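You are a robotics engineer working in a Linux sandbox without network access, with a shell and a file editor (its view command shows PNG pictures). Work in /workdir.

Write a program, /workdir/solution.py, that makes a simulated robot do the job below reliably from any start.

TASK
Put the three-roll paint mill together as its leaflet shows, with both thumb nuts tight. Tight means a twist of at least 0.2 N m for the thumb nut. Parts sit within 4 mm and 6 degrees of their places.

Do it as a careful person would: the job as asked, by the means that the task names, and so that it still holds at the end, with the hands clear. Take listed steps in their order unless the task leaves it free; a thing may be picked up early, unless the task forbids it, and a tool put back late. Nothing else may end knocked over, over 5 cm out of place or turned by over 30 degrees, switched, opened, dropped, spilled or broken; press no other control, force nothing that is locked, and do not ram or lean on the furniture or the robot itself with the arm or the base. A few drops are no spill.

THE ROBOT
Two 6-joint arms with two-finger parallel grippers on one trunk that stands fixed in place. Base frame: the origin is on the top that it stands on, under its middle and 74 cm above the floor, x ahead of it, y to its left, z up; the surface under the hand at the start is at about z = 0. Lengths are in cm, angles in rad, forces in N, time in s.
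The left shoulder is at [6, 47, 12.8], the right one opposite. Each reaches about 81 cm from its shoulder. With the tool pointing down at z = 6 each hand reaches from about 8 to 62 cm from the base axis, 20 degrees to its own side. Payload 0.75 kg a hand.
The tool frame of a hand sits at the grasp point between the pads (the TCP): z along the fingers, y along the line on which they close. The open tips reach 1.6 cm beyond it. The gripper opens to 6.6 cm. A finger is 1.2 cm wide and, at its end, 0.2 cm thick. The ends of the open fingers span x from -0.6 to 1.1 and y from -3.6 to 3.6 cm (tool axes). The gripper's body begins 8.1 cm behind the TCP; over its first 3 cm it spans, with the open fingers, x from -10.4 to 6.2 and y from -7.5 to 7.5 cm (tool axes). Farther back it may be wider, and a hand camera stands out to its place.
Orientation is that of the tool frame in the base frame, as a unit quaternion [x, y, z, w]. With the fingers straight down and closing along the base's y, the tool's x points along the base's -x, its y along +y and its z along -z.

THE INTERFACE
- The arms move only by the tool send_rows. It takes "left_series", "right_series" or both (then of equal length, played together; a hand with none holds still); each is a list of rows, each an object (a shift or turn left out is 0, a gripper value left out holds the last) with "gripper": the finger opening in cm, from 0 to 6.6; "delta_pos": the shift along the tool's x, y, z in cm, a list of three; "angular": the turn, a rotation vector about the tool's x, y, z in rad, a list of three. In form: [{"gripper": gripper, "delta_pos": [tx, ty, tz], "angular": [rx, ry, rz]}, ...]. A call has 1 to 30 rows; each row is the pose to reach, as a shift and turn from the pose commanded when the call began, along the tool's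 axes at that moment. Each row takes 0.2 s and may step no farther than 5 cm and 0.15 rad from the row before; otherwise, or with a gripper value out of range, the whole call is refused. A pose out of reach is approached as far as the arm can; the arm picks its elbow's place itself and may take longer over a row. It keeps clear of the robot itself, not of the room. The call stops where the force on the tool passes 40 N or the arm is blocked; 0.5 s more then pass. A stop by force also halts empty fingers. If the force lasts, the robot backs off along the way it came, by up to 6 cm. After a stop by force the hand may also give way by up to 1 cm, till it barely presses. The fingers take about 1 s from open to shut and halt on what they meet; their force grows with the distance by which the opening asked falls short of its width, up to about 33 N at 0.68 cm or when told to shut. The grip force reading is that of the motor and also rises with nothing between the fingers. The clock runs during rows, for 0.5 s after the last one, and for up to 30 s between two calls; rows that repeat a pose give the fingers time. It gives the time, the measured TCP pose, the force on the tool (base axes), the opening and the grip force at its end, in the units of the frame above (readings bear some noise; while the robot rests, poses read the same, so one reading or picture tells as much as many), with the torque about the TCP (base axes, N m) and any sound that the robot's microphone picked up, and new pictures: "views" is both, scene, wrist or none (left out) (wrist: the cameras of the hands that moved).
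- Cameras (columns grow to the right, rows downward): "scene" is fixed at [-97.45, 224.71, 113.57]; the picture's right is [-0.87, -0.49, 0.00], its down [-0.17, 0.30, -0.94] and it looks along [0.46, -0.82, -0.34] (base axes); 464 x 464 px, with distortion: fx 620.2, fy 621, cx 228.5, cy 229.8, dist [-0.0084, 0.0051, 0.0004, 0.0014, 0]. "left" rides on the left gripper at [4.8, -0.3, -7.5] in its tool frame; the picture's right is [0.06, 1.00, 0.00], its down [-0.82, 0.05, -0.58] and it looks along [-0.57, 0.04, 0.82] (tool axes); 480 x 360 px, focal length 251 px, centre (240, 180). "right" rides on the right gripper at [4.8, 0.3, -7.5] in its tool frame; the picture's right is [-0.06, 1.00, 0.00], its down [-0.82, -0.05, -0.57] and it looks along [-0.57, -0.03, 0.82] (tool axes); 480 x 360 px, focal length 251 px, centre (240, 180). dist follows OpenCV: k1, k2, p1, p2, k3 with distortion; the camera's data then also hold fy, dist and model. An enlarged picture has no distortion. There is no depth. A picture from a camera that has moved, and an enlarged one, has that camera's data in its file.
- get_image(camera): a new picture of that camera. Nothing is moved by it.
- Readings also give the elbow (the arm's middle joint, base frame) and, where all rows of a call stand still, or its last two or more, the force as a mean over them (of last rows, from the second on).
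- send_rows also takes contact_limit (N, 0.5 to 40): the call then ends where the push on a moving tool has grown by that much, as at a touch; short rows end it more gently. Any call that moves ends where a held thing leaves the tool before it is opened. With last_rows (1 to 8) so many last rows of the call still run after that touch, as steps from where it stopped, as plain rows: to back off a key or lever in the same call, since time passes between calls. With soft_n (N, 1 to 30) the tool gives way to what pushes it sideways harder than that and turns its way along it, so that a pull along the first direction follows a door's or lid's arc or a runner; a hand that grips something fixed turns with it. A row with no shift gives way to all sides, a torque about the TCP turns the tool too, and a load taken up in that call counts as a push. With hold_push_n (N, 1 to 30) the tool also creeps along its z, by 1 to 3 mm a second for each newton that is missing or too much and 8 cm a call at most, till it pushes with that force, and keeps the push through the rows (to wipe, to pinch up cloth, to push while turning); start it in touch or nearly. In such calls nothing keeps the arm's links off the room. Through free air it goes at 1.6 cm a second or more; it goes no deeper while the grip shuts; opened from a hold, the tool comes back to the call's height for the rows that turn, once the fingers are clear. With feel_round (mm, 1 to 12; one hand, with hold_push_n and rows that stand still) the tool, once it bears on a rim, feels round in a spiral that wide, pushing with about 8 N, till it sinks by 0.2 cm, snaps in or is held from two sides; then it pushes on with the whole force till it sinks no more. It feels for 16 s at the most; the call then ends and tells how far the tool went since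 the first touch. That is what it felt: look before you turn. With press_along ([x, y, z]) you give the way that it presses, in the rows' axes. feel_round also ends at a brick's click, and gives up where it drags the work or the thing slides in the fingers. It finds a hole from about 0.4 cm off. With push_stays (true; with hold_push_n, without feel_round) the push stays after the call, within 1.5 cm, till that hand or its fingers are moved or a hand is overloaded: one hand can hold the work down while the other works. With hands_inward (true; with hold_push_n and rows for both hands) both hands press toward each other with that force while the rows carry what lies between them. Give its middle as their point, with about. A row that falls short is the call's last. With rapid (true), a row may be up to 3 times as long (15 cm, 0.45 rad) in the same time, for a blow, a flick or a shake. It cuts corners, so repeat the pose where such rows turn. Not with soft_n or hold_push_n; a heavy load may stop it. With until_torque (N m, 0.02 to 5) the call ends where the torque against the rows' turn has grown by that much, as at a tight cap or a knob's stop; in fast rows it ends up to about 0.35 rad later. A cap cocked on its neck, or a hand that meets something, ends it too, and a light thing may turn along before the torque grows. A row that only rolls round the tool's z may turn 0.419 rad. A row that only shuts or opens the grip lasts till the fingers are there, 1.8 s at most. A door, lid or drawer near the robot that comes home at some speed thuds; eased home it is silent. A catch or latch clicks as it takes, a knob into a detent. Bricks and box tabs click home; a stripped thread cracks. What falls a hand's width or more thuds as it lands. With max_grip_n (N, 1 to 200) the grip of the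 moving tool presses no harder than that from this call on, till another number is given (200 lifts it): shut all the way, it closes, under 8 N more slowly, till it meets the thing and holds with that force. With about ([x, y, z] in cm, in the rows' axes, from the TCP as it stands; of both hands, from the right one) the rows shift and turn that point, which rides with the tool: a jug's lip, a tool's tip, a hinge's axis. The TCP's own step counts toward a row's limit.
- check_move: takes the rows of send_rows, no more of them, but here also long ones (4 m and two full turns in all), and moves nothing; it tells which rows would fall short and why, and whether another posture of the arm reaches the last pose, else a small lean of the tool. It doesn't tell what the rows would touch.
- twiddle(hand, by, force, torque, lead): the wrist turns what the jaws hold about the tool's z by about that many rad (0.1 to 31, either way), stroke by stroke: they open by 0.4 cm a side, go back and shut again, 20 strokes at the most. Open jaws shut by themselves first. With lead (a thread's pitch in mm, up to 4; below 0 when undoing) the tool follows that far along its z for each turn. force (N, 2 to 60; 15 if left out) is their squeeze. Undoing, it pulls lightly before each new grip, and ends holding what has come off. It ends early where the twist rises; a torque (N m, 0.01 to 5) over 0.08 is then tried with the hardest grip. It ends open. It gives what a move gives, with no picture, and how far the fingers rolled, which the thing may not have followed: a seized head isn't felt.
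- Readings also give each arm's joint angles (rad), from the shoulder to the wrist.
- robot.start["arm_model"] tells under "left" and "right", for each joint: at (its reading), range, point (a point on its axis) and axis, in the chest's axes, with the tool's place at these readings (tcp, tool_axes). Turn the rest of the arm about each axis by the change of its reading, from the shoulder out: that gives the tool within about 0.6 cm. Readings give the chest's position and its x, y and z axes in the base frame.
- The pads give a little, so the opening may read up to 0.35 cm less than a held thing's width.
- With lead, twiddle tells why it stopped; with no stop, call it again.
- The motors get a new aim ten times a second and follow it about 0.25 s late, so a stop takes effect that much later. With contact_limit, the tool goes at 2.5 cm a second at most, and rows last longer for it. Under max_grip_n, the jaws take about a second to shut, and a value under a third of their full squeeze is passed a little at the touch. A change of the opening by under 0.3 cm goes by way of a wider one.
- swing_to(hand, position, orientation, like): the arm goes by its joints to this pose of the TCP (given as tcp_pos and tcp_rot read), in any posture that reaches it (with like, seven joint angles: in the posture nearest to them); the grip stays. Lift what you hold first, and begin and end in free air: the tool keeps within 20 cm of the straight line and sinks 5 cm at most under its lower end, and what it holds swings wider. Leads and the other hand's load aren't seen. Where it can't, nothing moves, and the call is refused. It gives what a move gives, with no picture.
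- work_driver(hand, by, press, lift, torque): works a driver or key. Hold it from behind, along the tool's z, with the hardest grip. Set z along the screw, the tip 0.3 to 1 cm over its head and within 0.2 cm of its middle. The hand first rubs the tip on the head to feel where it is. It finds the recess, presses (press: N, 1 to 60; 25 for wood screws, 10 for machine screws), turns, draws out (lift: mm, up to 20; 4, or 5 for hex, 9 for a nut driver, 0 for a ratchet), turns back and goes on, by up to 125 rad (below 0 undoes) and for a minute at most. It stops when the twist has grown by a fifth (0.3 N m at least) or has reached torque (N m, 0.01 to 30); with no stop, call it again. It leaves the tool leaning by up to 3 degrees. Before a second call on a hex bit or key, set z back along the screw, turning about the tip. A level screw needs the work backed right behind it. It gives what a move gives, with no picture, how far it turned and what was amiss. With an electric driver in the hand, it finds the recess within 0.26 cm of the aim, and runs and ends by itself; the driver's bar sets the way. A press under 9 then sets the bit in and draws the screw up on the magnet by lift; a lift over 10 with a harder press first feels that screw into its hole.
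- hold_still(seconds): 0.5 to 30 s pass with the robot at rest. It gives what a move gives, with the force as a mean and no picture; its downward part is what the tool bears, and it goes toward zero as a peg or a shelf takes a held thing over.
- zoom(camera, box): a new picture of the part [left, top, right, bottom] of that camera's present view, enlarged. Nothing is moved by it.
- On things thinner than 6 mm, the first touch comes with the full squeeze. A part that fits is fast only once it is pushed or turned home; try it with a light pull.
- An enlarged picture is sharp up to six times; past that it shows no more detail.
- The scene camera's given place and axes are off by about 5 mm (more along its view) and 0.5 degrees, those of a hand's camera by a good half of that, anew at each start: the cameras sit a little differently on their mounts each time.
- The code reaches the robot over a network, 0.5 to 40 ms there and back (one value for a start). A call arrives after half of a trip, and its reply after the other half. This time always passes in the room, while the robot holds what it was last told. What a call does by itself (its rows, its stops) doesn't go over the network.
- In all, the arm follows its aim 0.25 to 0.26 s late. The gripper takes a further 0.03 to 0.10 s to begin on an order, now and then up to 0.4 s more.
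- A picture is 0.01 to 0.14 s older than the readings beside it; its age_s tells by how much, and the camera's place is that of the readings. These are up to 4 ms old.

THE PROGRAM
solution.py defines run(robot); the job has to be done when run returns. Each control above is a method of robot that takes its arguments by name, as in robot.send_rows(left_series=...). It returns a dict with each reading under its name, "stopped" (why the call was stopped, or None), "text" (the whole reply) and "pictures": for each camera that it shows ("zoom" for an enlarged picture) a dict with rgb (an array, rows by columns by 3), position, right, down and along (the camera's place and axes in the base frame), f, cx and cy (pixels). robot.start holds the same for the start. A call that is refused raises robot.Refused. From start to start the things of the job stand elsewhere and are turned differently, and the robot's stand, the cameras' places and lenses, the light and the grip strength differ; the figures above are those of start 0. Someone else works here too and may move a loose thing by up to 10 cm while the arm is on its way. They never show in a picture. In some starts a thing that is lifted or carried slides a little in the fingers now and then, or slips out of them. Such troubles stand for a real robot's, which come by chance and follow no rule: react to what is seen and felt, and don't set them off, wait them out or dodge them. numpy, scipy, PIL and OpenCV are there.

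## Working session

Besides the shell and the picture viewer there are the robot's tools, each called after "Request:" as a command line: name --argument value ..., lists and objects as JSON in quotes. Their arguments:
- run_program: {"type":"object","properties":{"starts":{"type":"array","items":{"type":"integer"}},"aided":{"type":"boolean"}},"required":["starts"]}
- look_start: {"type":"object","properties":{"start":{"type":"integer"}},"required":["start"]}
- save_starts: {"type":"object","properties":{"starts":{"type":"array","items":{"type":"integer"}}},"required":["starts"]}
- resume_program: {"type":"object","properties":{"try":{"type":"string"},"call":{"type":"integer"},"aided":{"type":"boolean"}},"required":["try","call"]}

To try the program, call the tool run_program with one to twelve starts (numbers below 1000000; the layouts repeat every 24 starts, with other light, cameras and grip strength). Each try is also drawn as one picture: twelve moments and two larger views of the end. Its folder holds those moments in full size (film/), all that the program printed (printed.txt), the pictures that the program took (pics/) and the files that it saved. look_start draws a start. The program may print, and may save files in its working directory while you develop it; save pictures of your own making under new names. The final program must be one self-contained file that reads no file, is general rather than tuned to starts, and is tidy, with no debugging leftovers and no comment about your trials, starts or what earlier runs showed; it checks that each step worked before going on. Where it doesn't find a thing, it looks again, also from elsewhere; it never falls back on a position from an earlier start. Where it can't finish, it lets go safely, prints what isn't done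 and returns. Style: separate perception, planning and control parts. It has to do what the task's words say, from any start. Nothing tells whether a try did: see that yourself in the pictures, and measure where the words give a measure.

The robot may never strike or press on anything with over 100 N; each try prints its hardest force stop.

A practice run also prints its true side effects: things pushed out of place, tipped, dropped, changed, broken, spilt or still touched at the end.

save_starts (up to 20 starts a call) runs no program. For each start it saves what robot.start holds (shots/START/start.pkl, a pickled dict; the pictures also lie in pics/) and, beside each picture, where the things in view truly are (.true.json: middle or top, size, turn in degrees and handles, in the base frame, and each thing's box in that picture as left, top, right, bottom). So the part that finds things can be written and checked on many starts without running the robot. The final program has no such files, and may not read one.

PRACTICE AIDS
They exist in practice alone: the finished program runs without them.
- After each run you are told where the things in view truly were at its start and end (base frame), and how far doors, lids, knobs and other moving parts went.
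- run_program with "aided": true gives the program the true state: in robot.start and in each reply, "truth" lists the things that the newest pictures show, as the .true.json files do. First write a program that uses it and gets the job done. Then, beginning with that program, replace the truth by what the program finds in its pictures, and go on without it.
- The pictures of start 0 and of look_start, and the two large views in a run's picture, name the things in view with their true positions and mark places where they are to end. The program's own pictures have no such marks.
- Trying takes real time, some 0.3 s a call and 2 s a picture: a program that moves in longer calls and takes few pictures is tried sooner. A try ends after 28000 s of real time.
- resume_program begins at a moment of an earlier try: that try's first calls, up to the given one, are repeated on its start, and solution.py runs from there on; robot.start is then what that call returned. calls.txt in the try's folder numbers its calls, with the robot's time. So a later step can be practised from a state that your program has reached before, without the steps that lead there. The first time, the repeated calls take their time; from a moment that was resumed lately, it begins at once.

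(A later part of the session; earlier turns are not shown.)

```bash
cd /workdir; ls; wc -l src/*.py dev/*.py
```

```text
dev
pics
runs
shots
solution.py
src
start0
   120 src/a_head.py
   155 src/b_solids.py
   110 src/c_models.py
    74 src/c_parts.py
   221 src/d_vision.py
   111 src/e_kinematics.py
   196 src/f_planning.py
   125 src/g_arm.py
    87 src/h_eyes.py
    42 dev/ba0.py
    55 dev/base.py
     4 dev/build.py
    47 dev/cal2.py
    49 dev/cal_finger.py
    16 dev/cal_frame.py
    25 dev/cal_kin0.py
    36 dev/cal_kin1.py
    38 dev/cal_parts.py
    26 dev/e1.py
     9 dev/e2.py
    12 dev/mont.py
    40 dev/off.py
    46 dev/rec.py
    65 dev/shapes0.py
    19 dev/stitch.py
    62 dev/tools.py
    13 dev/x1.py
    67 dev/x2.py
    14 dev/x3.py
  1884 total
```

```bash
cd /workdir; cat src/a_head.py src/b_solids.py src/c_models.py
```

```text
"""Assemble the three-roll paint mill with a two-armed robot.

Lengths are in cm and angles in rad.  Poses are 4 x 4 matrices.

  Geometry    poses and small helpers
  Models      the shapes of the mill, its parts and the fingers
  Perception  edge fits of these shapes to the pictures of the hand cameras
  Planning    arm kinematics, collision checks and the choice of grasps
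  Control     arm motion, picking and placing, and the leaflet's steps
"""
import functools
import itertools

import cv2
import numpy as np
from scipy.spatial import ConvexHull
from scipy.spatial.distance import cdist
from scipy.spatial.transform import Rotation

# ======================================================================================
# Geometry
# ======================================================================================

X, Y, Z = np.eye(3)
DEG = np.pi / 180


def unit(v):
    v = np.asarray(v, float)
    return v / (np.linalg.norm(v, axis=-1, keepdims=True) + 1e-12)


def skew(v):
    return np.array([[0, -v[2], v[1]], [v[2], 0, -v[0]], [-v[1], v[0], 0.0]])


def rot(vector):
    """The rotation matrix of a rotation vector."""
    angle = np.sqrt(np.dot(vector, vector))
    if angle < 1e-9:
        return np.eye(3)
    k = skew(np.asarray(vector) / angle)
    return np.eye(3) + np.sin(angle) * k + (1 - np.cos(angle)) * k @ k


def rotvec(matrix):
    """The rotation vector of a rotation matrix."""
    v = 0.5 * np.array([matrix[2, 1] - matrix[1, 2], matrix[0, 2] - matrix[2, 0], matrix[1, 0] - matrix[0, 1]])
    sine, cosine = np.sqrt(v @ v), 0.5 * (matrix[0, 0] + matrix[1, 1] + matrix[2, 2] - 1)
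    if cosine < -0.99:
        return Rotation.from_matrix(matrix).as_rotvec()
    return v * (np.arctan2(sine, cosine) / sine) if sine > 1e-9 else v


def pose(position=(0, 0, 0), rotation=None):
    out = np.eye(4)
    out[:3, 3] = position
    if rotation is not None:
        out[:3, :3] = rotation
    return out


def inv(p):
    return pose(-p[:3, :3].T @ p[:3, 3], p[:3, :3].T)


def apply(p, points):
    return np.asarray(points, float) @ p[:3, :3].T + p[:3, 3]


def shifted(p, shift):
    """The pose moved along the outer axes."""
    return pose(p[:3, 3] + shift, p[:3, :3])


def to_pose(step):
    """The pose of a six-vector (shift, rotation vector)."""
    return pose(step[:3], rot(step[3:]))


def to_step(p):
    return np.concatenate([p[:3, 3], rotvec(p[:3, :3])])


def between(a, b, share):
    """The pose that lies this share of the way from a to b."""
    return a @ to_pose(share * to_step(inv(a) @ b))


def gap(a, b):
    """Distance and angle between two poses."""
    step = to_step(inv(a) @ b)
    return np.linalg.norm(step[:3]), np.linalg.norm(step[3:])


def adjoint(p):
    """Carries a small step in the axes of p over to the outer axes."""
    r = p[:3, :3]
    return np.block([[r, skew(p[:3, 3]) @ r], [np.zeros((3, 3)), r]])


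def spread(shift, turn_deg):
    """Covariance of a small step, from one or three deviations each of shift and turn."""
    return np.diag(np.concatenate([np.ones(3) * shift, np.ones(3) * np.asarray(turn_deg) * DEG]) ** 2)


def carry(covariance, p):
    """A covariance given in the axes of p, in the outer axes."""
    a = adjoint(p)
    return a @ covariance @ a.T


def wrap(angle, period=2 * np.pi):
    return (angle + period / 2) % period - period / 2


def heading(p):
    return np.arctan2(p[1, 0], p[0, 0])


# ======================================================================================
# Models
# ======================================================================================

TABLE, BLUE, BRASS, STEEL, SHEET, GRANITE, BLACK, WOOD, HOLE = range(9)
EDGE_STEP = 0.1


class Polyhedron:
    """The convex hull of some corners.  trust is the weight of its edges in a fit."""

    def __init__(self, corners, material, trust=1.0):
        self.corners, self.material, self.trust = np.array(corners, float), material, trust
        planes = []
        for plane in ConvexHull(self.corners).equations:
            if not any(np.allclose(plane, other, atol=1e-6) for other in planes):
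                planes.append(plane)
        self.planes = np.array(planes)
        on_plane = np.abs(self.corners @ self.planes[:, :3].T + self.planes[:, 3]) < 1e-6
        self.edges = [(self.corners[i], self.corners[j])
                      for i, j in itertools.combinations(range(len(self.corners)), 2)
                      if (on_plane[i] & on_plane[j]).sum() >= 2]

    def outline(self):
        return [line_points(a, b) for a, b in self.edges]


class Cylinder:
    """A cylinder along one of the three axes, from lo to hi, through the point `at`."""

    def __init__(self, axis, lo, hi, radius, material, at=(0, 0, 0), trust=1.0):
        self.axis, self.radius, self.material, self.trust = np.eye(3)[axis], radius, material, trust
        self.base = np.array(at, float)
        self.base[axis], self.length = min(lo, hi), abs(hi - lo)
        self.across = np.eye(3)[[(axis + 1) % 3, (axis + 2) % 3]]
        self.corners = np.vstack([p for p, _ in self.outline(16)])
        outward = unit(self.corners[:16] - self.base)
        normals = np.vstack([outward, -self.axis, self.axis])
        self.planes = np.column_stack([normals, -(normals @ self.base) - np.r_[[radius] * 16, 0, self.length]])

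    def outline(self, count=None):
        count = count or max(12, int(2 * np.pi * self.radius / EDGE_STEP))
        a = np.arange(count) * 2 * np.pi / count
        out = np.column_stack([np.cos(a), np.sin(a)]) @ self.across
        return [(self.base + end * self.axis + self.radius * out, np.cross(self.axis, out))
                for end in (0, self.length)]

    def contour(self, eye):
        """The two lines along which an eye at that place sees the side end."""
        out = eye - self.base
        out = out - (out @ self.axis) * self.axis
        cosine = self.radius / (np.linalg.norm(out) + 1e-9)
        if cosine >= 1 or self.length < 2 * EDGE_STEP:
            return []
        out = unit(out)
        side = np.sqrt(1 - cosine ** 2) * np.cross(self.axis, out)
        feet = [self.base + self.radius * (cosine * out + sign * side) for sign in (-1, 1)]
        return [line_points(foot, foot + self.length * self.axis) for foot in feet]


def line_points(a, b):
    """Points along a line and its direction at each."""
    count = max(1, int(np.linalg.norm(b - a) / EDGE_STEP))
    return a + np.outer((np.arange(count) + 0.5) / count, b - a), np.tile(unit(b - a), (count, 1))


def box(xs, ys, zs, material, trust=1.0):
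    return Polyhedron(list(itertools.product(xs, ys, zs)), material, trust)


def prism(axis, lo, hi, outline, material, trust=1.0):
    """A convex outline, given in the two other coordinates, drawn out along an axis."""
    return Polyhedron([np.insert(np.array(p, float), axis, end) for p in outline for end in (lo, hi)],
                      material, trust)


class Shape:
    """A rigid thing made of convex solids: it gives its edges and can be hit by rays."""

    def __init__(self, solids):
        self.solids = solids
        self.corners = np.vstack([s.corners for s in solids])
        self.centre, self.half = (self.corners.max(0) + self.corners.min(0)) / 2, np.ptp(self.corners, axis=0) / 2
        self.radius = np.linalg.norm(self.corners - self.centre, axis=1).max()
        self.fixed_edges = self._gather([(s, s.outline()) for s in solids if s.trust > 0])
        self.planes = np.vstack([s.planes for s in solids])
        self.first_planes = np.cumsum([0] + [len(s.planes) for s in solids[:-1]])

    @staticmethod
    def _gather(lines_of_solids):
        rows = [np.column_stack([p, t, np.full(len(p), s.trust)]) for s, lines in lines_of_solids for p, t in lines]
        return np.vstack(rows) if rows else np.zeros((0, 7))

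    def edges(self, eye):
        """Rows of point, direction and trust for all edges and contours, hidden ones too."""
        contours = [(s, s.contour(eye)) for s in self.solids if isinstance(s, Cylinder) and s.trust > 0]
        return np.vstack([self.fixed_edges, self._gather(contours)])

    def wire(self, spacing):
        """Points along all edges, and along the sides of cylinders, about so far apart."""
        lines = [p for s in self.solids for p, _ in s.outline()]
        lines += [line_points(s.corners[k], s.corners[k + 16])[0]
                  for s in self.solids if isinstance(s, Cylinder) for k in range(0, 16, 2)]
        points = np.vstack([self.corners] + lines)
        return points[np.unique(np.round(points / spacing), axis=0, return_index=True)[1]]

    def distance(self, points, far):
        """How far each point is from the shape at least (below 0 inside); exact only under `far`."""
        distance = (np.abs(points - self.centre) - self.half).max(1)
        near = np.flatnonzero(distance < far)
        if len(near):
            beyond = self.planes[:, :3] @ points[near].T + self.planes[:, 3:]
            distance[near] = np.maximum(distance[near], np.maximum.reduceat(beyond, self.first_planes).min(0))
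        return distance

    def cast(self, eye, rays):
        """For each ray the length (in ray lengths) to the first hit, its material and its normal."""
        depth, material, normal = np.full(len(rays), np.inf), np.full(len(rays), TABLE), np.zeros((len(rays), 3))
        for solid in self.solids:
            hit = _hit_cylinder if isinstance(solid, Cylinder) else _hit_polyhedron
            index, length, facing = hit(solid, eye, rays)
            nearer = length < depth[index]
            index = index[nearer]
            depth[index], material[index], normal[index] = length[nearer], solid.material, facing[nearer]
        return depth, material, normal


def _hit_polyhedron(solid, eye, rays):
    normals = solid.planes[:, :3]
    inside = -(normals @ eye + solid.planes[:, 3])
    front = inside < 0
    if not front.any() or front.all():
        return np.zeros(0, int), np.zeros(0), np.zeros((0, 3))
    nearness = (normals / np.where(np.abs(inside) < 1e-9, 1e-9, inside)[:, None]) @ rays.T
    enter = nearness[front].min(0)
    index = np.flatnonzero(enter > np.maximum(nearness[~front].max(0), 1e-9))
    return index, 1 / enter[index], normals[front][nearness[front][:, index].argmin(0)]


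def _hit_cylinder(solid, eye, rays):
    start, flat = solid.across @ (eye - solid.base), rays @ solid.across.T
    a, b = (flat ** 2).sum(1) + 1e-12, flat @ start
    room = b * b - a * (start @ start - solid.radius ** 2)
    index = np.flatnonzero(room > 0)
    a, b, root = a[index], b[index], np.sqrt(room[index])
    along, height = rays[index] @ solid.axis + 1e-12, (eye - solid.base) @ solid.axis
    caps = np.array([-height / along, (solid.length - height) / along])
    side, cap = (-b - root) / a, caps.min(0)
    enter = np.maximum(side, cap)
    hit = (enter > 0) & (enter < np.minimum((-b + root) / a, caps.max(0)))
    outward = (start + enter[:, None] * flat[index]) @ solid.across / solid.radius
    facing = np.where((side > cap)[:, None], outward, -np.sign(along)[:, None] * solid.axis)
    return index[hit], enter[hit], facing[hit]


# The mill's own axes: the origin is on the bench under the middle slot, x runs from the front
# (chute) to the rear (drive shaft), y to the side away from the crank, z up.
PITCH, SLOT, CHEEK_IN, CHEEK_OUT, CHEEK_TOP, ROLL_HEIGHT = 4.1, 0.645, 4.85, 6.41, 9.62, 7.16
STUD_X, PIN_X, COMB_Y, COMB_TOP = -2.05, 2.265, 5.63, 10.38
DRIVE = np.array([8.0, -8.87, 7.19])
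CHUTE_PIN, CHUTE_SLOPE = np.array([-7.035, 0, 5.87]), 29 * DEG


def frame_shape():
    solids = [box((-11.55, 9.86), (-8.49, 8.49), (0, 1), BLUE),
              box((-10.67, -10.24), (-3.1, 3.1), (1, 3.3), BLUE, 0.5),
              Cylinder(1, -3.1, 3.1, 0.22, BLUE, (-10.455, 0, 3.35), 0.5),
              Cylinder(1, -CHEEK_IN, CHEEK_IN, 0.69, STEEL, DRIVE),
              Cylinder(1, -CHEEK_OUT, -6.76, 0.69, STEEL, DRIVE, 0),
              Cylinder(1, -6.76, -7.66, 1.27, BRASS, DRIVE, 0.2),
              Cylinder(1, -7.66, DRIVE[1], 0.89, STEEL, DRIVE),
              box(DRIVE[0] + np.array([-0.48, 0.48]), (DRIVE[1], -11.03), DRIVE[2] + np.array([-0.48, 0.48]), STEEL)]
    stations = [-8.51, -7.48, -6.59, -5.81] + [x + side for x in (-PITCH, 0, PITCH) for side in (-SLOT, SLOT)]
    stations += [5.77, 9.42]
    heights = [7.08, 5.47, 7.08] + [CHEEK_TOP, 6.56] * 3 + [CHEEK_TOP, 8.52]
    for side in (-1, 1):
        solids += [box(xs, (side * CHEEK_IN, side * CHEEK_OUT), (1, top), BLUE)
                   for xs, top in zip(itertools.pairwise(stations), heights)]
        solids += [Cylinder(2, CHEEK_TOP, 11.17, 0.4, STEEL, (STUD_X, side * COMB_Y, 0))]
        solids += [Cylinder(2, 1, 1.45, 0.485, STEEL, (x, side * 7.55, 0), 0.3) for x in (-10.08, 8.8)]
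    return Shape(solids)


def roll_shape(left_gear, right_gear):
    """A roll along y.  A gear is (radius, material) or None."""
    solids = [Cylinder(1, -4.5, 4.5, 2.0, GRANITE), Cylinder(1, -4.6, 4.6, 1.89, STEEL)]
    for side, gear in ((1, left_gear), (-1, right_gear)):
        solids.append(Cylinder(1, side * 4.6, side * (7.7 if gear else 6.6), 0.6, STEEL))
        if gear:
            solids.append(Cylinder(1, side * 6.74, side * 7.53, *gear, trust=0.4))
    return Shape(solids)


def comb_shape():
    return Shape([box((-5.6, 5.6), (-0.8, 0.8), (1.84, 2.6), BLUE),
                  Cylinder(2, 2.6, 3.66, 0.3, STEEL, (PIN_X, 0, 0)),
                  Cylinder(2, 2.6, 2.61, 0.48, HOLE, (STUD_X, 0, 0))]
                 + [box((x - 0.555, x + 0.555), (-0.795, 0.795), (0, 1.84), BRASS) for x in (-PITCH, 0, PITCH)])


def nut_shape():
    return Shape([Cylinder(2, 0.4, 1.5, 1.28, BRASS), Cylinder(2, 0, 0.4, 0.8, BRASS, trust=0.3),
                  Cylinder(2, 1.5, 1.51, 0.42, HOLE)])


def hopper_shape():
    wall, length, low, high, top = 0.235, 4.35, 1.49, 2.3, 4.0
    solids = []
    for s in (-1, 1):
        solids += [prism(1, wall - length, length - wall,
                         [(s * low, 0), (s * (low - wall), 0), (s * high, top), (s * (high - wall), top)], SHEET),
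                   prism(1, s * (length - wall), s * length, [(-low, 0), (low, 0), (-high, top), (high, top)], SHEET),
                   box((-0.89, 0.89), (s * length, s * 6.5), (1.13, 1.39), SHEET),
                   Cylinder(2, 1.39, 1.4, 0.4, HOLE, (0, s * COMB_Y, 0))]
    return Shape(solids)


def chute_shape():
    """The origin is on the axis of the pins."""
    solids = [box((-7.0, 0.8), (-4.5, 4.5), (-0.42, -0.11), SHEET)]
    for s in (-1, 1):
        solids += [box((-7.0, 0.39), (s * 4.22, s * 4.5), (-0.11, 1.39), SHEET), Cylinder(1, s * 4.5, s * 6.6, 0.4, STEEL)]
    return Shape(solids)


def crank_shape():
    """The origin is in the hub's inner face; y points toward the mill and the arm hangs down."""
    return Shape([Cylinder(1, -2.0, 0, 1.1, BLUE), box((-0.6, 0.6), (-0.88, -0.21), (-4.97, -0.9), BLUE),
                  Cylinder(1, -4.7, -0.88, 0.77, WOOD, (0, 0, -4.43), 0.4),
                  box((-0.56, 0.56), (-2.01, 0.01), (-0.56, 0.56), HOLE, 0.5)])


def post_shape():
    """The wooden post on which the crank waits, in the crank's axes."""
    return Shape([box((-0.89, 0.89), (0.02, 1.38), (-6.48, 1.5), WOOD), box((-2, 2), (-1.2, 2), (-7.25, -6.48), WOOD)])


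FRAME, POST = frame_shape(), post_shape()

# The hand, in the tool's axes.  A finger is given by its sections: z, x from and to, and y from
# and to, measured outward from the pad.
FULL_OPENING, FINGERTIP = 6.6, 1.6
FINGER_SECTIONS = [(FINGERTIP, 0.0, 0.98, -0.03, 0.12), (-2.0, -1.6, 1.58, 0.46, 2.07), (-3.3, -2.2, 2.3, 0.6, 2.8),
                   (-4.7, -2.8, 2.8, 0.75, 3.0), (-7.3, -2.4, 2.2, 0.9, 3.0)]
HAND_BODY = Shape([box((-2.4, 3.3), (-7.6, 7.6), (-10, -7.2), BLACK), box((3.3, 6.2), (-1.3, 1.3), (-9.6, -7.3), BLACK),
                   box((-10.5, -3), (-2.8, 2.8), (-14.2, -9.2), BLACK), box((-3.2, 3), (-3, 3), (-20, -10), BLACK)])


@functools.lru_cache(None)
def finger_shape(opening):
    solids = []
    for side in (-1, 1):
        rings = [[(x, side * (opening / 2 + y), z) for x in (x0, x1) for y in (y0, y1)]
                 for z, x0, x1, y0, y1 in FINGER_SECTIONS]
        solids += [Polyhedron(a + b, BLACK, trust=float(a is rings[0])) for a, b in itertools.pairwise(rings)]
    return Shape(solids)


@functools.lru_cache(None)
def hand_points(opening):
    """Points on the fingers, their pads and the gripper's body, for collision checks."""
    fingers = finger_shape(opening)
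    pads = [(x, side * (opening / 2 + 0.2), z) for x in (-0.6, 0) for side in (-1, 1) for z in (1.0, FINGERTIP)]
    fine, coarse = fingers.wire(0.45), fingers.wire(1.2)
    return np.vstack([pads, fine[fine[:, 2] > -2], coarse[coarse[:, 2] <= -2], HAND_BODY.wire(2.0)])
```

```bash
cd /workdir; cat src/c_parts.py src/d_vision.py
```

```text
DOWN = np.diag([-1.0, 1.0, -1.0])


class Grip:
    """A way to hold a part: the tool's pose in the part's axes, the width held, and a cost."""

    def __init__(self, point, closing, approach, depth, width, lean=0.0, cost=0.0):
        """The fingertips reach `depth` past the point, and lean about the line on which they close."""
        axes = np.column_stack([np.cross(closing, approach), closing, approach]) @ rot(Y * lean)
        self.tool = pose(point, axes) @ pose(Z * (depth - FINGERTIP))
        self.width, self.cost = width, cost + abs(lean)


class Kind:
    """A kind of part.

    seats     its places in the mill, in the order of the leaflet
    turns     the turns that leave it as it is
    grips     the ways to hold it
    way_in    from where it is pushed to its seat, in the mill's axes
    fall      how far above its seat it may be let go
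    """

    def __init__(self, name, shape, seats, turns, grips, way_in, fall=0.0):
        self.name, self.shape, self.seats, self.turns, self.grips = name, shape, seats, turns, grips
        self.way_in, self.fall, self.points = np.array(way_in, float), fall, shape.wire(0.8)


def turns_about(axis, degrees):
    return [pose(rotation=rot(axis * angle * DEG)) for angle in degrees]


def roll_kind(name, left_gear, right_gear, slot, balance):
    grips = [Grip(Y * balance, turn[:3, 0] * side, -turn[:3, 2], 0.7, 4.0, lean * DEG, 1.5 * abs(turn[0, 2]))
             for turn in turns_about(Y, (0, -15, 15, -30, 30)) for side in (-1, 1)
             for lean in (0, -15, 15, -28, 28, -38, 38)]
    return Kind(name, roll_shape(left_gear, right_gear), [pose((slot * PITCH, 0, ROLL_HEIGHT))],
                turns_about(Y, (0, -15, 15, -30, 30)), grips, (0, 0, 5.8), 1.9)


TWO_GEAR_ROLL = roll_kind("two-gear roll", (2.72, BLACK), (1.46, BRASS), 0, 0.4)
BRASS_GEAR_ROLL = roll_kind("brass-gear roll", None, (2.72, BRASS), 1, -0.7)
BLACK_GEAR_ROLL = roll_kind("black-gear roll", (1.46, BLACK), None, -1, 0.3)
COMB = Kind("bearing comb", comb_shape(), [pose((0, y, COMB_TOP - 2.6)) for y in (COMB_Y, -COMB_Y)], [pose()],
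            [Grip((2.1, 0, 2.25), Y * side, -Z, 0.38, 1.6, lean * DEG, 0.5 * (side < 0))
             for side in (-1, 1) for lean in (0, -15, 15, -30, 30)], (0, 0, 2.6), 0.3)
NUT = Kind("thumb nut", nut_shape(), [pose((STUD_X, y, COMB_TOP)) for y in (COMB_Y, -COMB_Y)],
           turns_about(Z, range(0, 360, 30)),
           [Grip((0, 0, 1.0), turn[:3, 1], -Z, 0.5, 2.56) for turn in turns_about(Z, range(0, 360, 30))], (0, 0, 1.6))
HOPPER = Kind("hopper", hopper_shape(), [pose((PIN_X, 0, COMB_TOP - 1.14))], turns_about(Z, (0, 180)),
              [Grip((0, side * 1.5, 3.9), X * side, -Z, 0.8, 4.6, lean * DEG)
               for side in (-1, 1) for lean in (0, -15, 15, -30, 30)], (0, 0, 2.0))
CHUTE = Kind("apron chute", chute_shape(), [pose(CHUTE_PIN, rot(-Y * CHUTE_SLOPE))], [pose()],
             [Grip((-3.8, wall * 4.36, 0.7), Y * side, -Z, 0.5, 0.28, lean * DEG)
              for wall in (-1, 1) for side in (-1, 1) for lean in (0, -15, 15, -30, 30)], (0, 0, 3.3))
CRANK = Kind("crank", crank_shape(), [pose(DRIVE)], [pose()],
             [Grip((0, -1.0, 0), X * side, -Z, 0.6, 2.2, lean * DEG, 0.5 * (side < 0))
              for side in (-1, 1) for lean in (0, -15, 15)], (0, -2.9, 0))
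LEAFLET_ORDER = [TWO_GEAR_ROLL, BRASS_GEAR_ROLL, BLACK_GEAR_ROLL, COMB, NUT, HOPPER, CHUTE, CRANK]

# What else the arms must keep off: the robot's own mast and arm bases, and the walls of the room's
# corner, which are given in the mill's axes.
TRUNK = Shape([Cylinder(2, 0, 8.5, 4.7, BLACK),
               Polyhedron([(x + dx, y, z) for x, z in ((0, 8), (-16, 60)) for dx in (-2.5, 2.5) for y in (-2.5, 2.5)],
                          BLACK)])
ARM_BASE = Shape([Cylinder(2, -12.8, -4.5, 10.5, BLACK), Cylinder(2, -4.5, 4, 7.0, BLACK)])
WALLS = Shape([box((-200, 200), (-100, -60.5), (0, 200), TABLE), box((43, 100), (-200, 200), (0, 200), TABLE)])
LEAFLET_SLOPE, LEAFLET_HEIGHT = 0.5, 27.0


def leaflet_shape(foot, ys):
    """A board that leans back from its foot at x = foot, with its prop."""
    top = foot + LEAFLET_SLOPE * LEAFLET_HEIGHT
    return Shape([prism(1, *ys, [(foot, 0), (top, LEAFLET_HEIGHT), (foot + 20, 0)], TABLE, 0)])
# ======================================================================================
# Perception: fitting shapes to pictures
# ======================================================================================

# What each material looks like: its blueness (B - R) / (B + R), and its log brightness
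# against the table's (nan where it varies too much to tell).
BLUENESS = np.array([0, 0.55, -0.65, 0, 0.06, 0, 0, -0.42, np.nan])
BRIGHTNESS = np.array([0, -0.9, np.nan, np.nan, -0.5, np.nan, -1.7, -0.6, np.nan])
SHADING = 0.45


class View:
    """One picture of a hand camera, white-balanced, with its lens.  `fingers` is their shape and
    pose in the camera: what they cover is left out."""

    def __init__(self, picture, gains=(1, 1, 1), fingers=None):
        self.f, self.centre = picture["f"], np.array([picture["cx"] - 0.5, picture["cy"] - 0.5])
        self.raw = picture["rgb"].astype(np.float32) * np.array(gains, np.float32)
        self.rgb = cv2.GaussianBlur(self.raw, (0, 0), 0.7)
        self.up = np.array([picture[axis][2] for axis in ("right", "down", "along")])
        self.clear = np.ones(self.rgb.shape[:2], np.uint8)
        for solid in fingers[0].solids if fingers else ():
            outline = cv2.convexHull(self.project(apply(fingers[1], solid.corners)).round().astype(np.int32))
            cv2.fillConvexPoly(self.clear, outline, 0)
        self.clear = cv2.erode(self.clear, np.ones((3, 3)), iterations=2 + int(self.f / 250), borderValue=0)

    def project(self, points):
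        return self.centre + self.f * points[..., :2] / np.maximum(points[..., 2:], 1e-3)

    def rays(self, pixels):
        return np.concatenate([(pixels - self.centre) / self.f, np.ones(pixels.shape[:-1] + (1,))], -1)

    def holds(self, pixels):
        index = np.clip(pixels + 0.5, 0, np.array(self.clear.shape[::-1]) - 1).astype(int)
        return self.clear[index[..., 1], index[..., 0]] > 0


def read_at(image, pixels):
    """Bilinear values of an image at a 2-D array of pixels."""
    return cv2.remap(image, pixels.astype(np.float32), None, cv2.INTER_LINEAR, borderMode=cv2.BORDER_REPLICATE)


def looks(rgb):
    """Blueness and log brightness, along the last axis."""
    red, blue = rgb[..., 0], rgb[..., 2]
    return np.stack([(blue - red) / (blue + red + 20), np.log((red + rgb[..., 1] + blue) / 3 + 8)], -1)


def cast_scene(scene, rays):
    """First hits of camera rays in a scene, which is a list of (shape, pose in the camera)."""
    depth, material, normal = np.full(len(rays), np.inf), np.full(len(rays), TABLE), np.zeros((len(rays), 3))
    directions = unit(rays)
    for shape, place in scene:
        centre = apply(place, shape.centre)
        along = directions @ centre
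        index = np.flatnonzero(centre @ centre - np.maximum(along, 0) ** 2 < shape.radius ** 2)
        if len(index):
            d, m, n = shape.cast(inv(place)[:3, 3], rays[index] @ place[:3, :3])
            nearer = d < depth[index]
            index = index[nearer]
            depth[index], material[index], normal[index] = d[nearer], m[nearer], n[nearer] @ place[:3, :3].T
    return depth, material, normal


class Edges:
    """The edges of a shape that a view should show, and the materials on their two sides."""

    def __init__(self, shape, place, view, others=(), spacing=4.0):
        rows = shape.edges(inv(place)[:3, 3])
        seen = apply(place, rows[:, :3])
        pixels = view.project(seen)
        along = view.project(seen + EDGE_STEP * rows[:, 3:6] @ place[:3, :3].T) - pixels
        length = np.linalg.norm(along, axis=1)
        usable = (seen[:, 2] > 2) & view.holds(pixels)
        turn = np.floor(np.cumsum(np.where(usable, np.minimum(length / spacing, 1), 0)))
        index = np.flatnonzero(usable & (np.diff(turn, prepend=0) > 0))
        along = unit(along[index])
        pixels, normals, depth = pixels[index], np.column_stack([-along[:, 1], along[:, 0]]), seen[index, 2]

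        rays = view.rays(np.stack([pixels - 0.6 * normals, pixels + 0.6 * normals])).reshape(-1, 3)
        d, m, n = (a.reshape(2, len(index), *a.shape[1:]) for a in cast_scene([(shape, place), *others], rays))
        d = np.minimum(d, 1e3)
        slack = 0.1 + 2.0 * np.sqrt(depth / view.f)
        own = np.abs(d - depth) < slack
        in_sight = own.any(0) & (d.min(0) > depth - slack)
        crease = (n[0] * n[1]).sum(1) < 0.8
        step = np.abs(d[0] - d[1]) > slack + 0.1
        keep = in_sight & ((m[0] != m[1]) | crease | step) & (m != GRANITE).any(0)
        self.view, self.index = view, index[keep]
        self.points, self.normals, self.trust = rows[self.index, :3], normals[keep], rows[self.index, 6]
        self.pixels, m, n = pixels[keep], m[:, keep], n[:, keep]

        # The changes of tint, light and roughness that are due from one side to the other.
        shade = BRIGHTNESS[m] + SHADING * (n @ view.up - 1) * (m != TABLE)
        self.tint_due, self.light_due = (np.nan_to_num(a[1] - a[0])[:, None] for a in (BLUENESS[m], shade))
        self.rough_due = ((m[1] == GRANITE) * 1.0 - (m[0] == GRANITE))[:, None]
        self.own_tint, self.open_side = BLUENESS[m][:, :, None], np.isin(m, (TABLE, HOLE))[:, :, None]
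        self.taps = np.arange(-3, 4) if self.rough_due.any() else np.array([-3, 0, 3])
        self.tap_step = np.where(self.rough_due[:, 0] != 0, np.maximum(0.15 * view.f / depth[keep], 1.2), 0.5)

    def __len__(self):
        return len(self.points)

    def sample(self, pixels):
        """Mean colour and its scatter along each edge's direction (axis 0), at some pixels for each."""
        along = self.tap_step[:, None, None] * self.normals[:, None, ::-1] * [1, -1]
        colours = np.stack([read_at(self.view.rgb, pixels + k * along) for k in self.taps])
        return np.dstack([colours.mean(0), 3 * colours[..., 1].std(0) * np.abs(self.rough_due)])

    def likeness(self, before, after):
        """How well the samples on the two sides of a line suit each edge, from 0 to 1."""
        tint, light = np.moveaxis(looks(np.stack([before, after])), -1, 0)
        rough = np.stack([side[..., 3] / (3 * side[..., 1] + 25) + 0.02 for side in (before, after)])
        astray = np.where(self.open_side, 0, np.maximum(np.abs(tint - self.own_tint) - 0.12, 0))
        tint, light = tint[1] - tint[0], light[1] - light[0]
        tinted = np.abs(self.tint_due) > 0.3
        by_tint = np.where(tinted, 2.2 * tint / np.where(tinted, self.tint_due, 1) - 0.2,
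                           self.open_side.any(0) * (np.abs(tint) - 0.1) / 0.15)
        by_light = np.clip((np.abs(light) - 0.02) / 0.16, 0, 1) * np.where(
            light * np.sign(self.light_due) > 0, 1, np.clip(1.3 - 2 * np.abs(self.light_due), 0, 1))
        by_rough = 1.3 - 2 * (rough[0] / rough[1]) ** self.rough_due
        smooth_outside = np.clip(1.7 - 12 * np.where(self.rough_due > 0, rough[0], rough[1]), 0, 1)
        other_cue = np.where(tinted, 0, np.maximum(by_light * smooth_outside, by_rough))
        return np.clip(np.maximum(by_tint, other_cue), 0, 1) * np.exp(-(astray ** 2).sum(0) / 0.3 ** 2)

    def search(self, reach, count=4):
        """The best few places along each edge's normal where the picture has such an edge."""
        steps = np.arange(-reach - 2, reach + 3)
        line = self.pixels[:, None] + steps[:, None] * self.normals[:, None]
        samples = self.sample(line)
        slope = np.linalg.norm(samples[:, 2:] - samples[:, :-2], axis=2)
        left, middle, right = slope[:, :-2], slope[:, 1:-1], slope[:, 2:]
        peak = (middle > left) & (middle >= right) & self.view.holds(line[:, 2:-2])
        quality = peak * self.likeness(samples[:, :-4], samples[:, 4:])
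        quality *= 0.5 + 0.5 * middle / ((middle * (quality > 0.2)).max(1, keepdims=True) + 1e-6).clip(middle)
        offset = steps[2:-2] + 0.5 * (left - right) / np.minimum(left - 2 * middle + right, -1e-6)
        best = np.argsort(-quality, axis=1)[:, :count]
        self.quality = np.take_along_axis(quality, best, 1)
        self.offsets = np.where(self.quality > 0, np.take_along_axis(offset, best, 1), 0)

    def slide(self, reach, stride=2):
        """The best shift of all edges together, within reach pixels, and the mean likeness there."""
        steps = np.arange(-reach, reach + 1, stride)
        shifts = np.stack(np.meshgrid(steps, steps), -1).reshape(-1, 2)
        middle, half = self.pixels[:, None] + shifts, stride * self.normals[:, None]
        likeness = self.likeness(self.sample(middle - half), self.sample(middle + half))
        score = self.trust @ (likeness * self.view.holds(middle)) / self.trust.sum()
        return shifts[score.argmax()], score.max()

    def jacobian(self, place):
        """How far each edge moves along its normal for a small step of the shape."""
        seen = apply(place, self.points)
        pull = np.column_stack([self.normals, -(self.normals * seen[:, :2]).sum(1) / seen[:, 2]])
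        pull = (pull * self.view.f / seen[:, 2:]) @ place[:3, :3]
        return np.hstack([pull, np.cross(self.points, pull)])


class Fit:
    """A shape's pose in the camera, its covariance, and the share of its edges that were found."""

    def __init__(self, place, covariance, score=0.0, count=0):
        self.place, self.covariance, self.score, self.count = place, covariance, score, count


EDGE_NOISE = 2.0


def fit_shape(shape, guess, covariance, views, others=(), start=None, reaches=(10, 5, 3)):
    """Pull a shape's edges onto those of the views.  guess and covariance are the prior."""
    place, prior = (guess if start is None else start), np.linalg.inv(covariance)
    result = Fit(place, covariance)
    for reach in reaches:
        edges = [e for e in (Edges(shape, place, view, others) for view in views) if len(e)]
        if sum(map(len, edges)) < 8:
            return Fit(place, covariance)
        for e in edges:
            e.search(reach)
        jacobian = np.vstack([e.jacobian(place) for e in edges])
        offsets, quality = np.vstack([e.offsets for e in edges]), np.vstack([e.quality for e in edges])
        trust = np.concatenate([e.trust for e in edges])
        pull, step = prior @ to_step(inv(place) @ guess), np.zeros(6)
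        for width in np.geomspace(0.6 * reach, max(0.6, 0.15 * reach), 8):
            vote = quality * np.exp(-0.5 * ((offsets - (jacobian @ step)[:, None]) / width) ** 2)
            total = vote.sum(1)
            weight = trust * total / (total + 0.15) / EDGE_NOISE ** 2
            aim = (vote * offsets).sum(1) / (total + 1e-9)
            information = prior + jacobian.T @ (weight[:, None] * jacobian)
            step = np.linalg.solve(information, pull + jacobian.T @ (weight * aim))
        found = (np.minimum(2 * quality, 1) * np.exp(-0.5 * ((offsets - (jacobian @ step)[:, None]) / 1.2) ** 4)).max(1)
        place = place @ to_pose(step)
        result = Fit(place, np.linalg.inv(information), found @ trust / trust.sum(), trust.sum())
    return result


def seek_shape(shape, guess, covariance, views, others=(), turns=(pose(),)):
    """fit_shape for a guess that may be far off: first slide the edges over the first view."""
    view, centre = views[0], apply(guess, shape.centre)
    doubt = carry(covariance, pose(-shape.centre))
    reach = 2.5 * view.f / np.linalg.norm(centre) * np.sqrt(np.linalg.eigvalsh(doubt[:3, :3]).max())
    if reach < 5 and len(turns) == 1:
        return fit_shape(shape, guess, covariance, views, others, reaches=(7, 4, 3))
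    starts = []
    for turn in turns:
        place = guess @ pose(shape.centre) @ turn @ pose(-shape.centre)
        edges = Edges(shape, place, view, others if reach < 12 else (), spacing=6.0)
        if len(edges) >= 8:
            shift, score = edges.slide(2 * int(np.clip(reach / 2, 2, 18)))
            before, after = unit(view.rays(view.project(centre) + np.array([(0, 0), shift])))
            starts.append((score, pose(rotation=rot(np.cross(before, after))) @ place))
    fits = [fit_shape(shape, guess, covariance, views, others, start, (8, 5, 3))
            for _, start in sorted(starts, key=lambda start: -start[0])[:2]]
    return max(fits, key=lambda fit: fit.score, default=Fit(guess, covariance))


def white_balance(rgb):
    """Gains that make the bench, which fills most of a picture's bright parts, grey."""
    pixels = cv2.blur(rgb, (5, 5))[::3, ::3].reshape(-1, 3).astype(float)
    pale = pixels[(pixels.min(1) > 90) & (pixels.max(1) < 245) & (pixels.min(1) > 0.7 * pixels.max(1))]
    return np.median(pale.mean(1, keepdims=True) / pale, axis=0) if len(pale) > 100 else np.ones(3)
```

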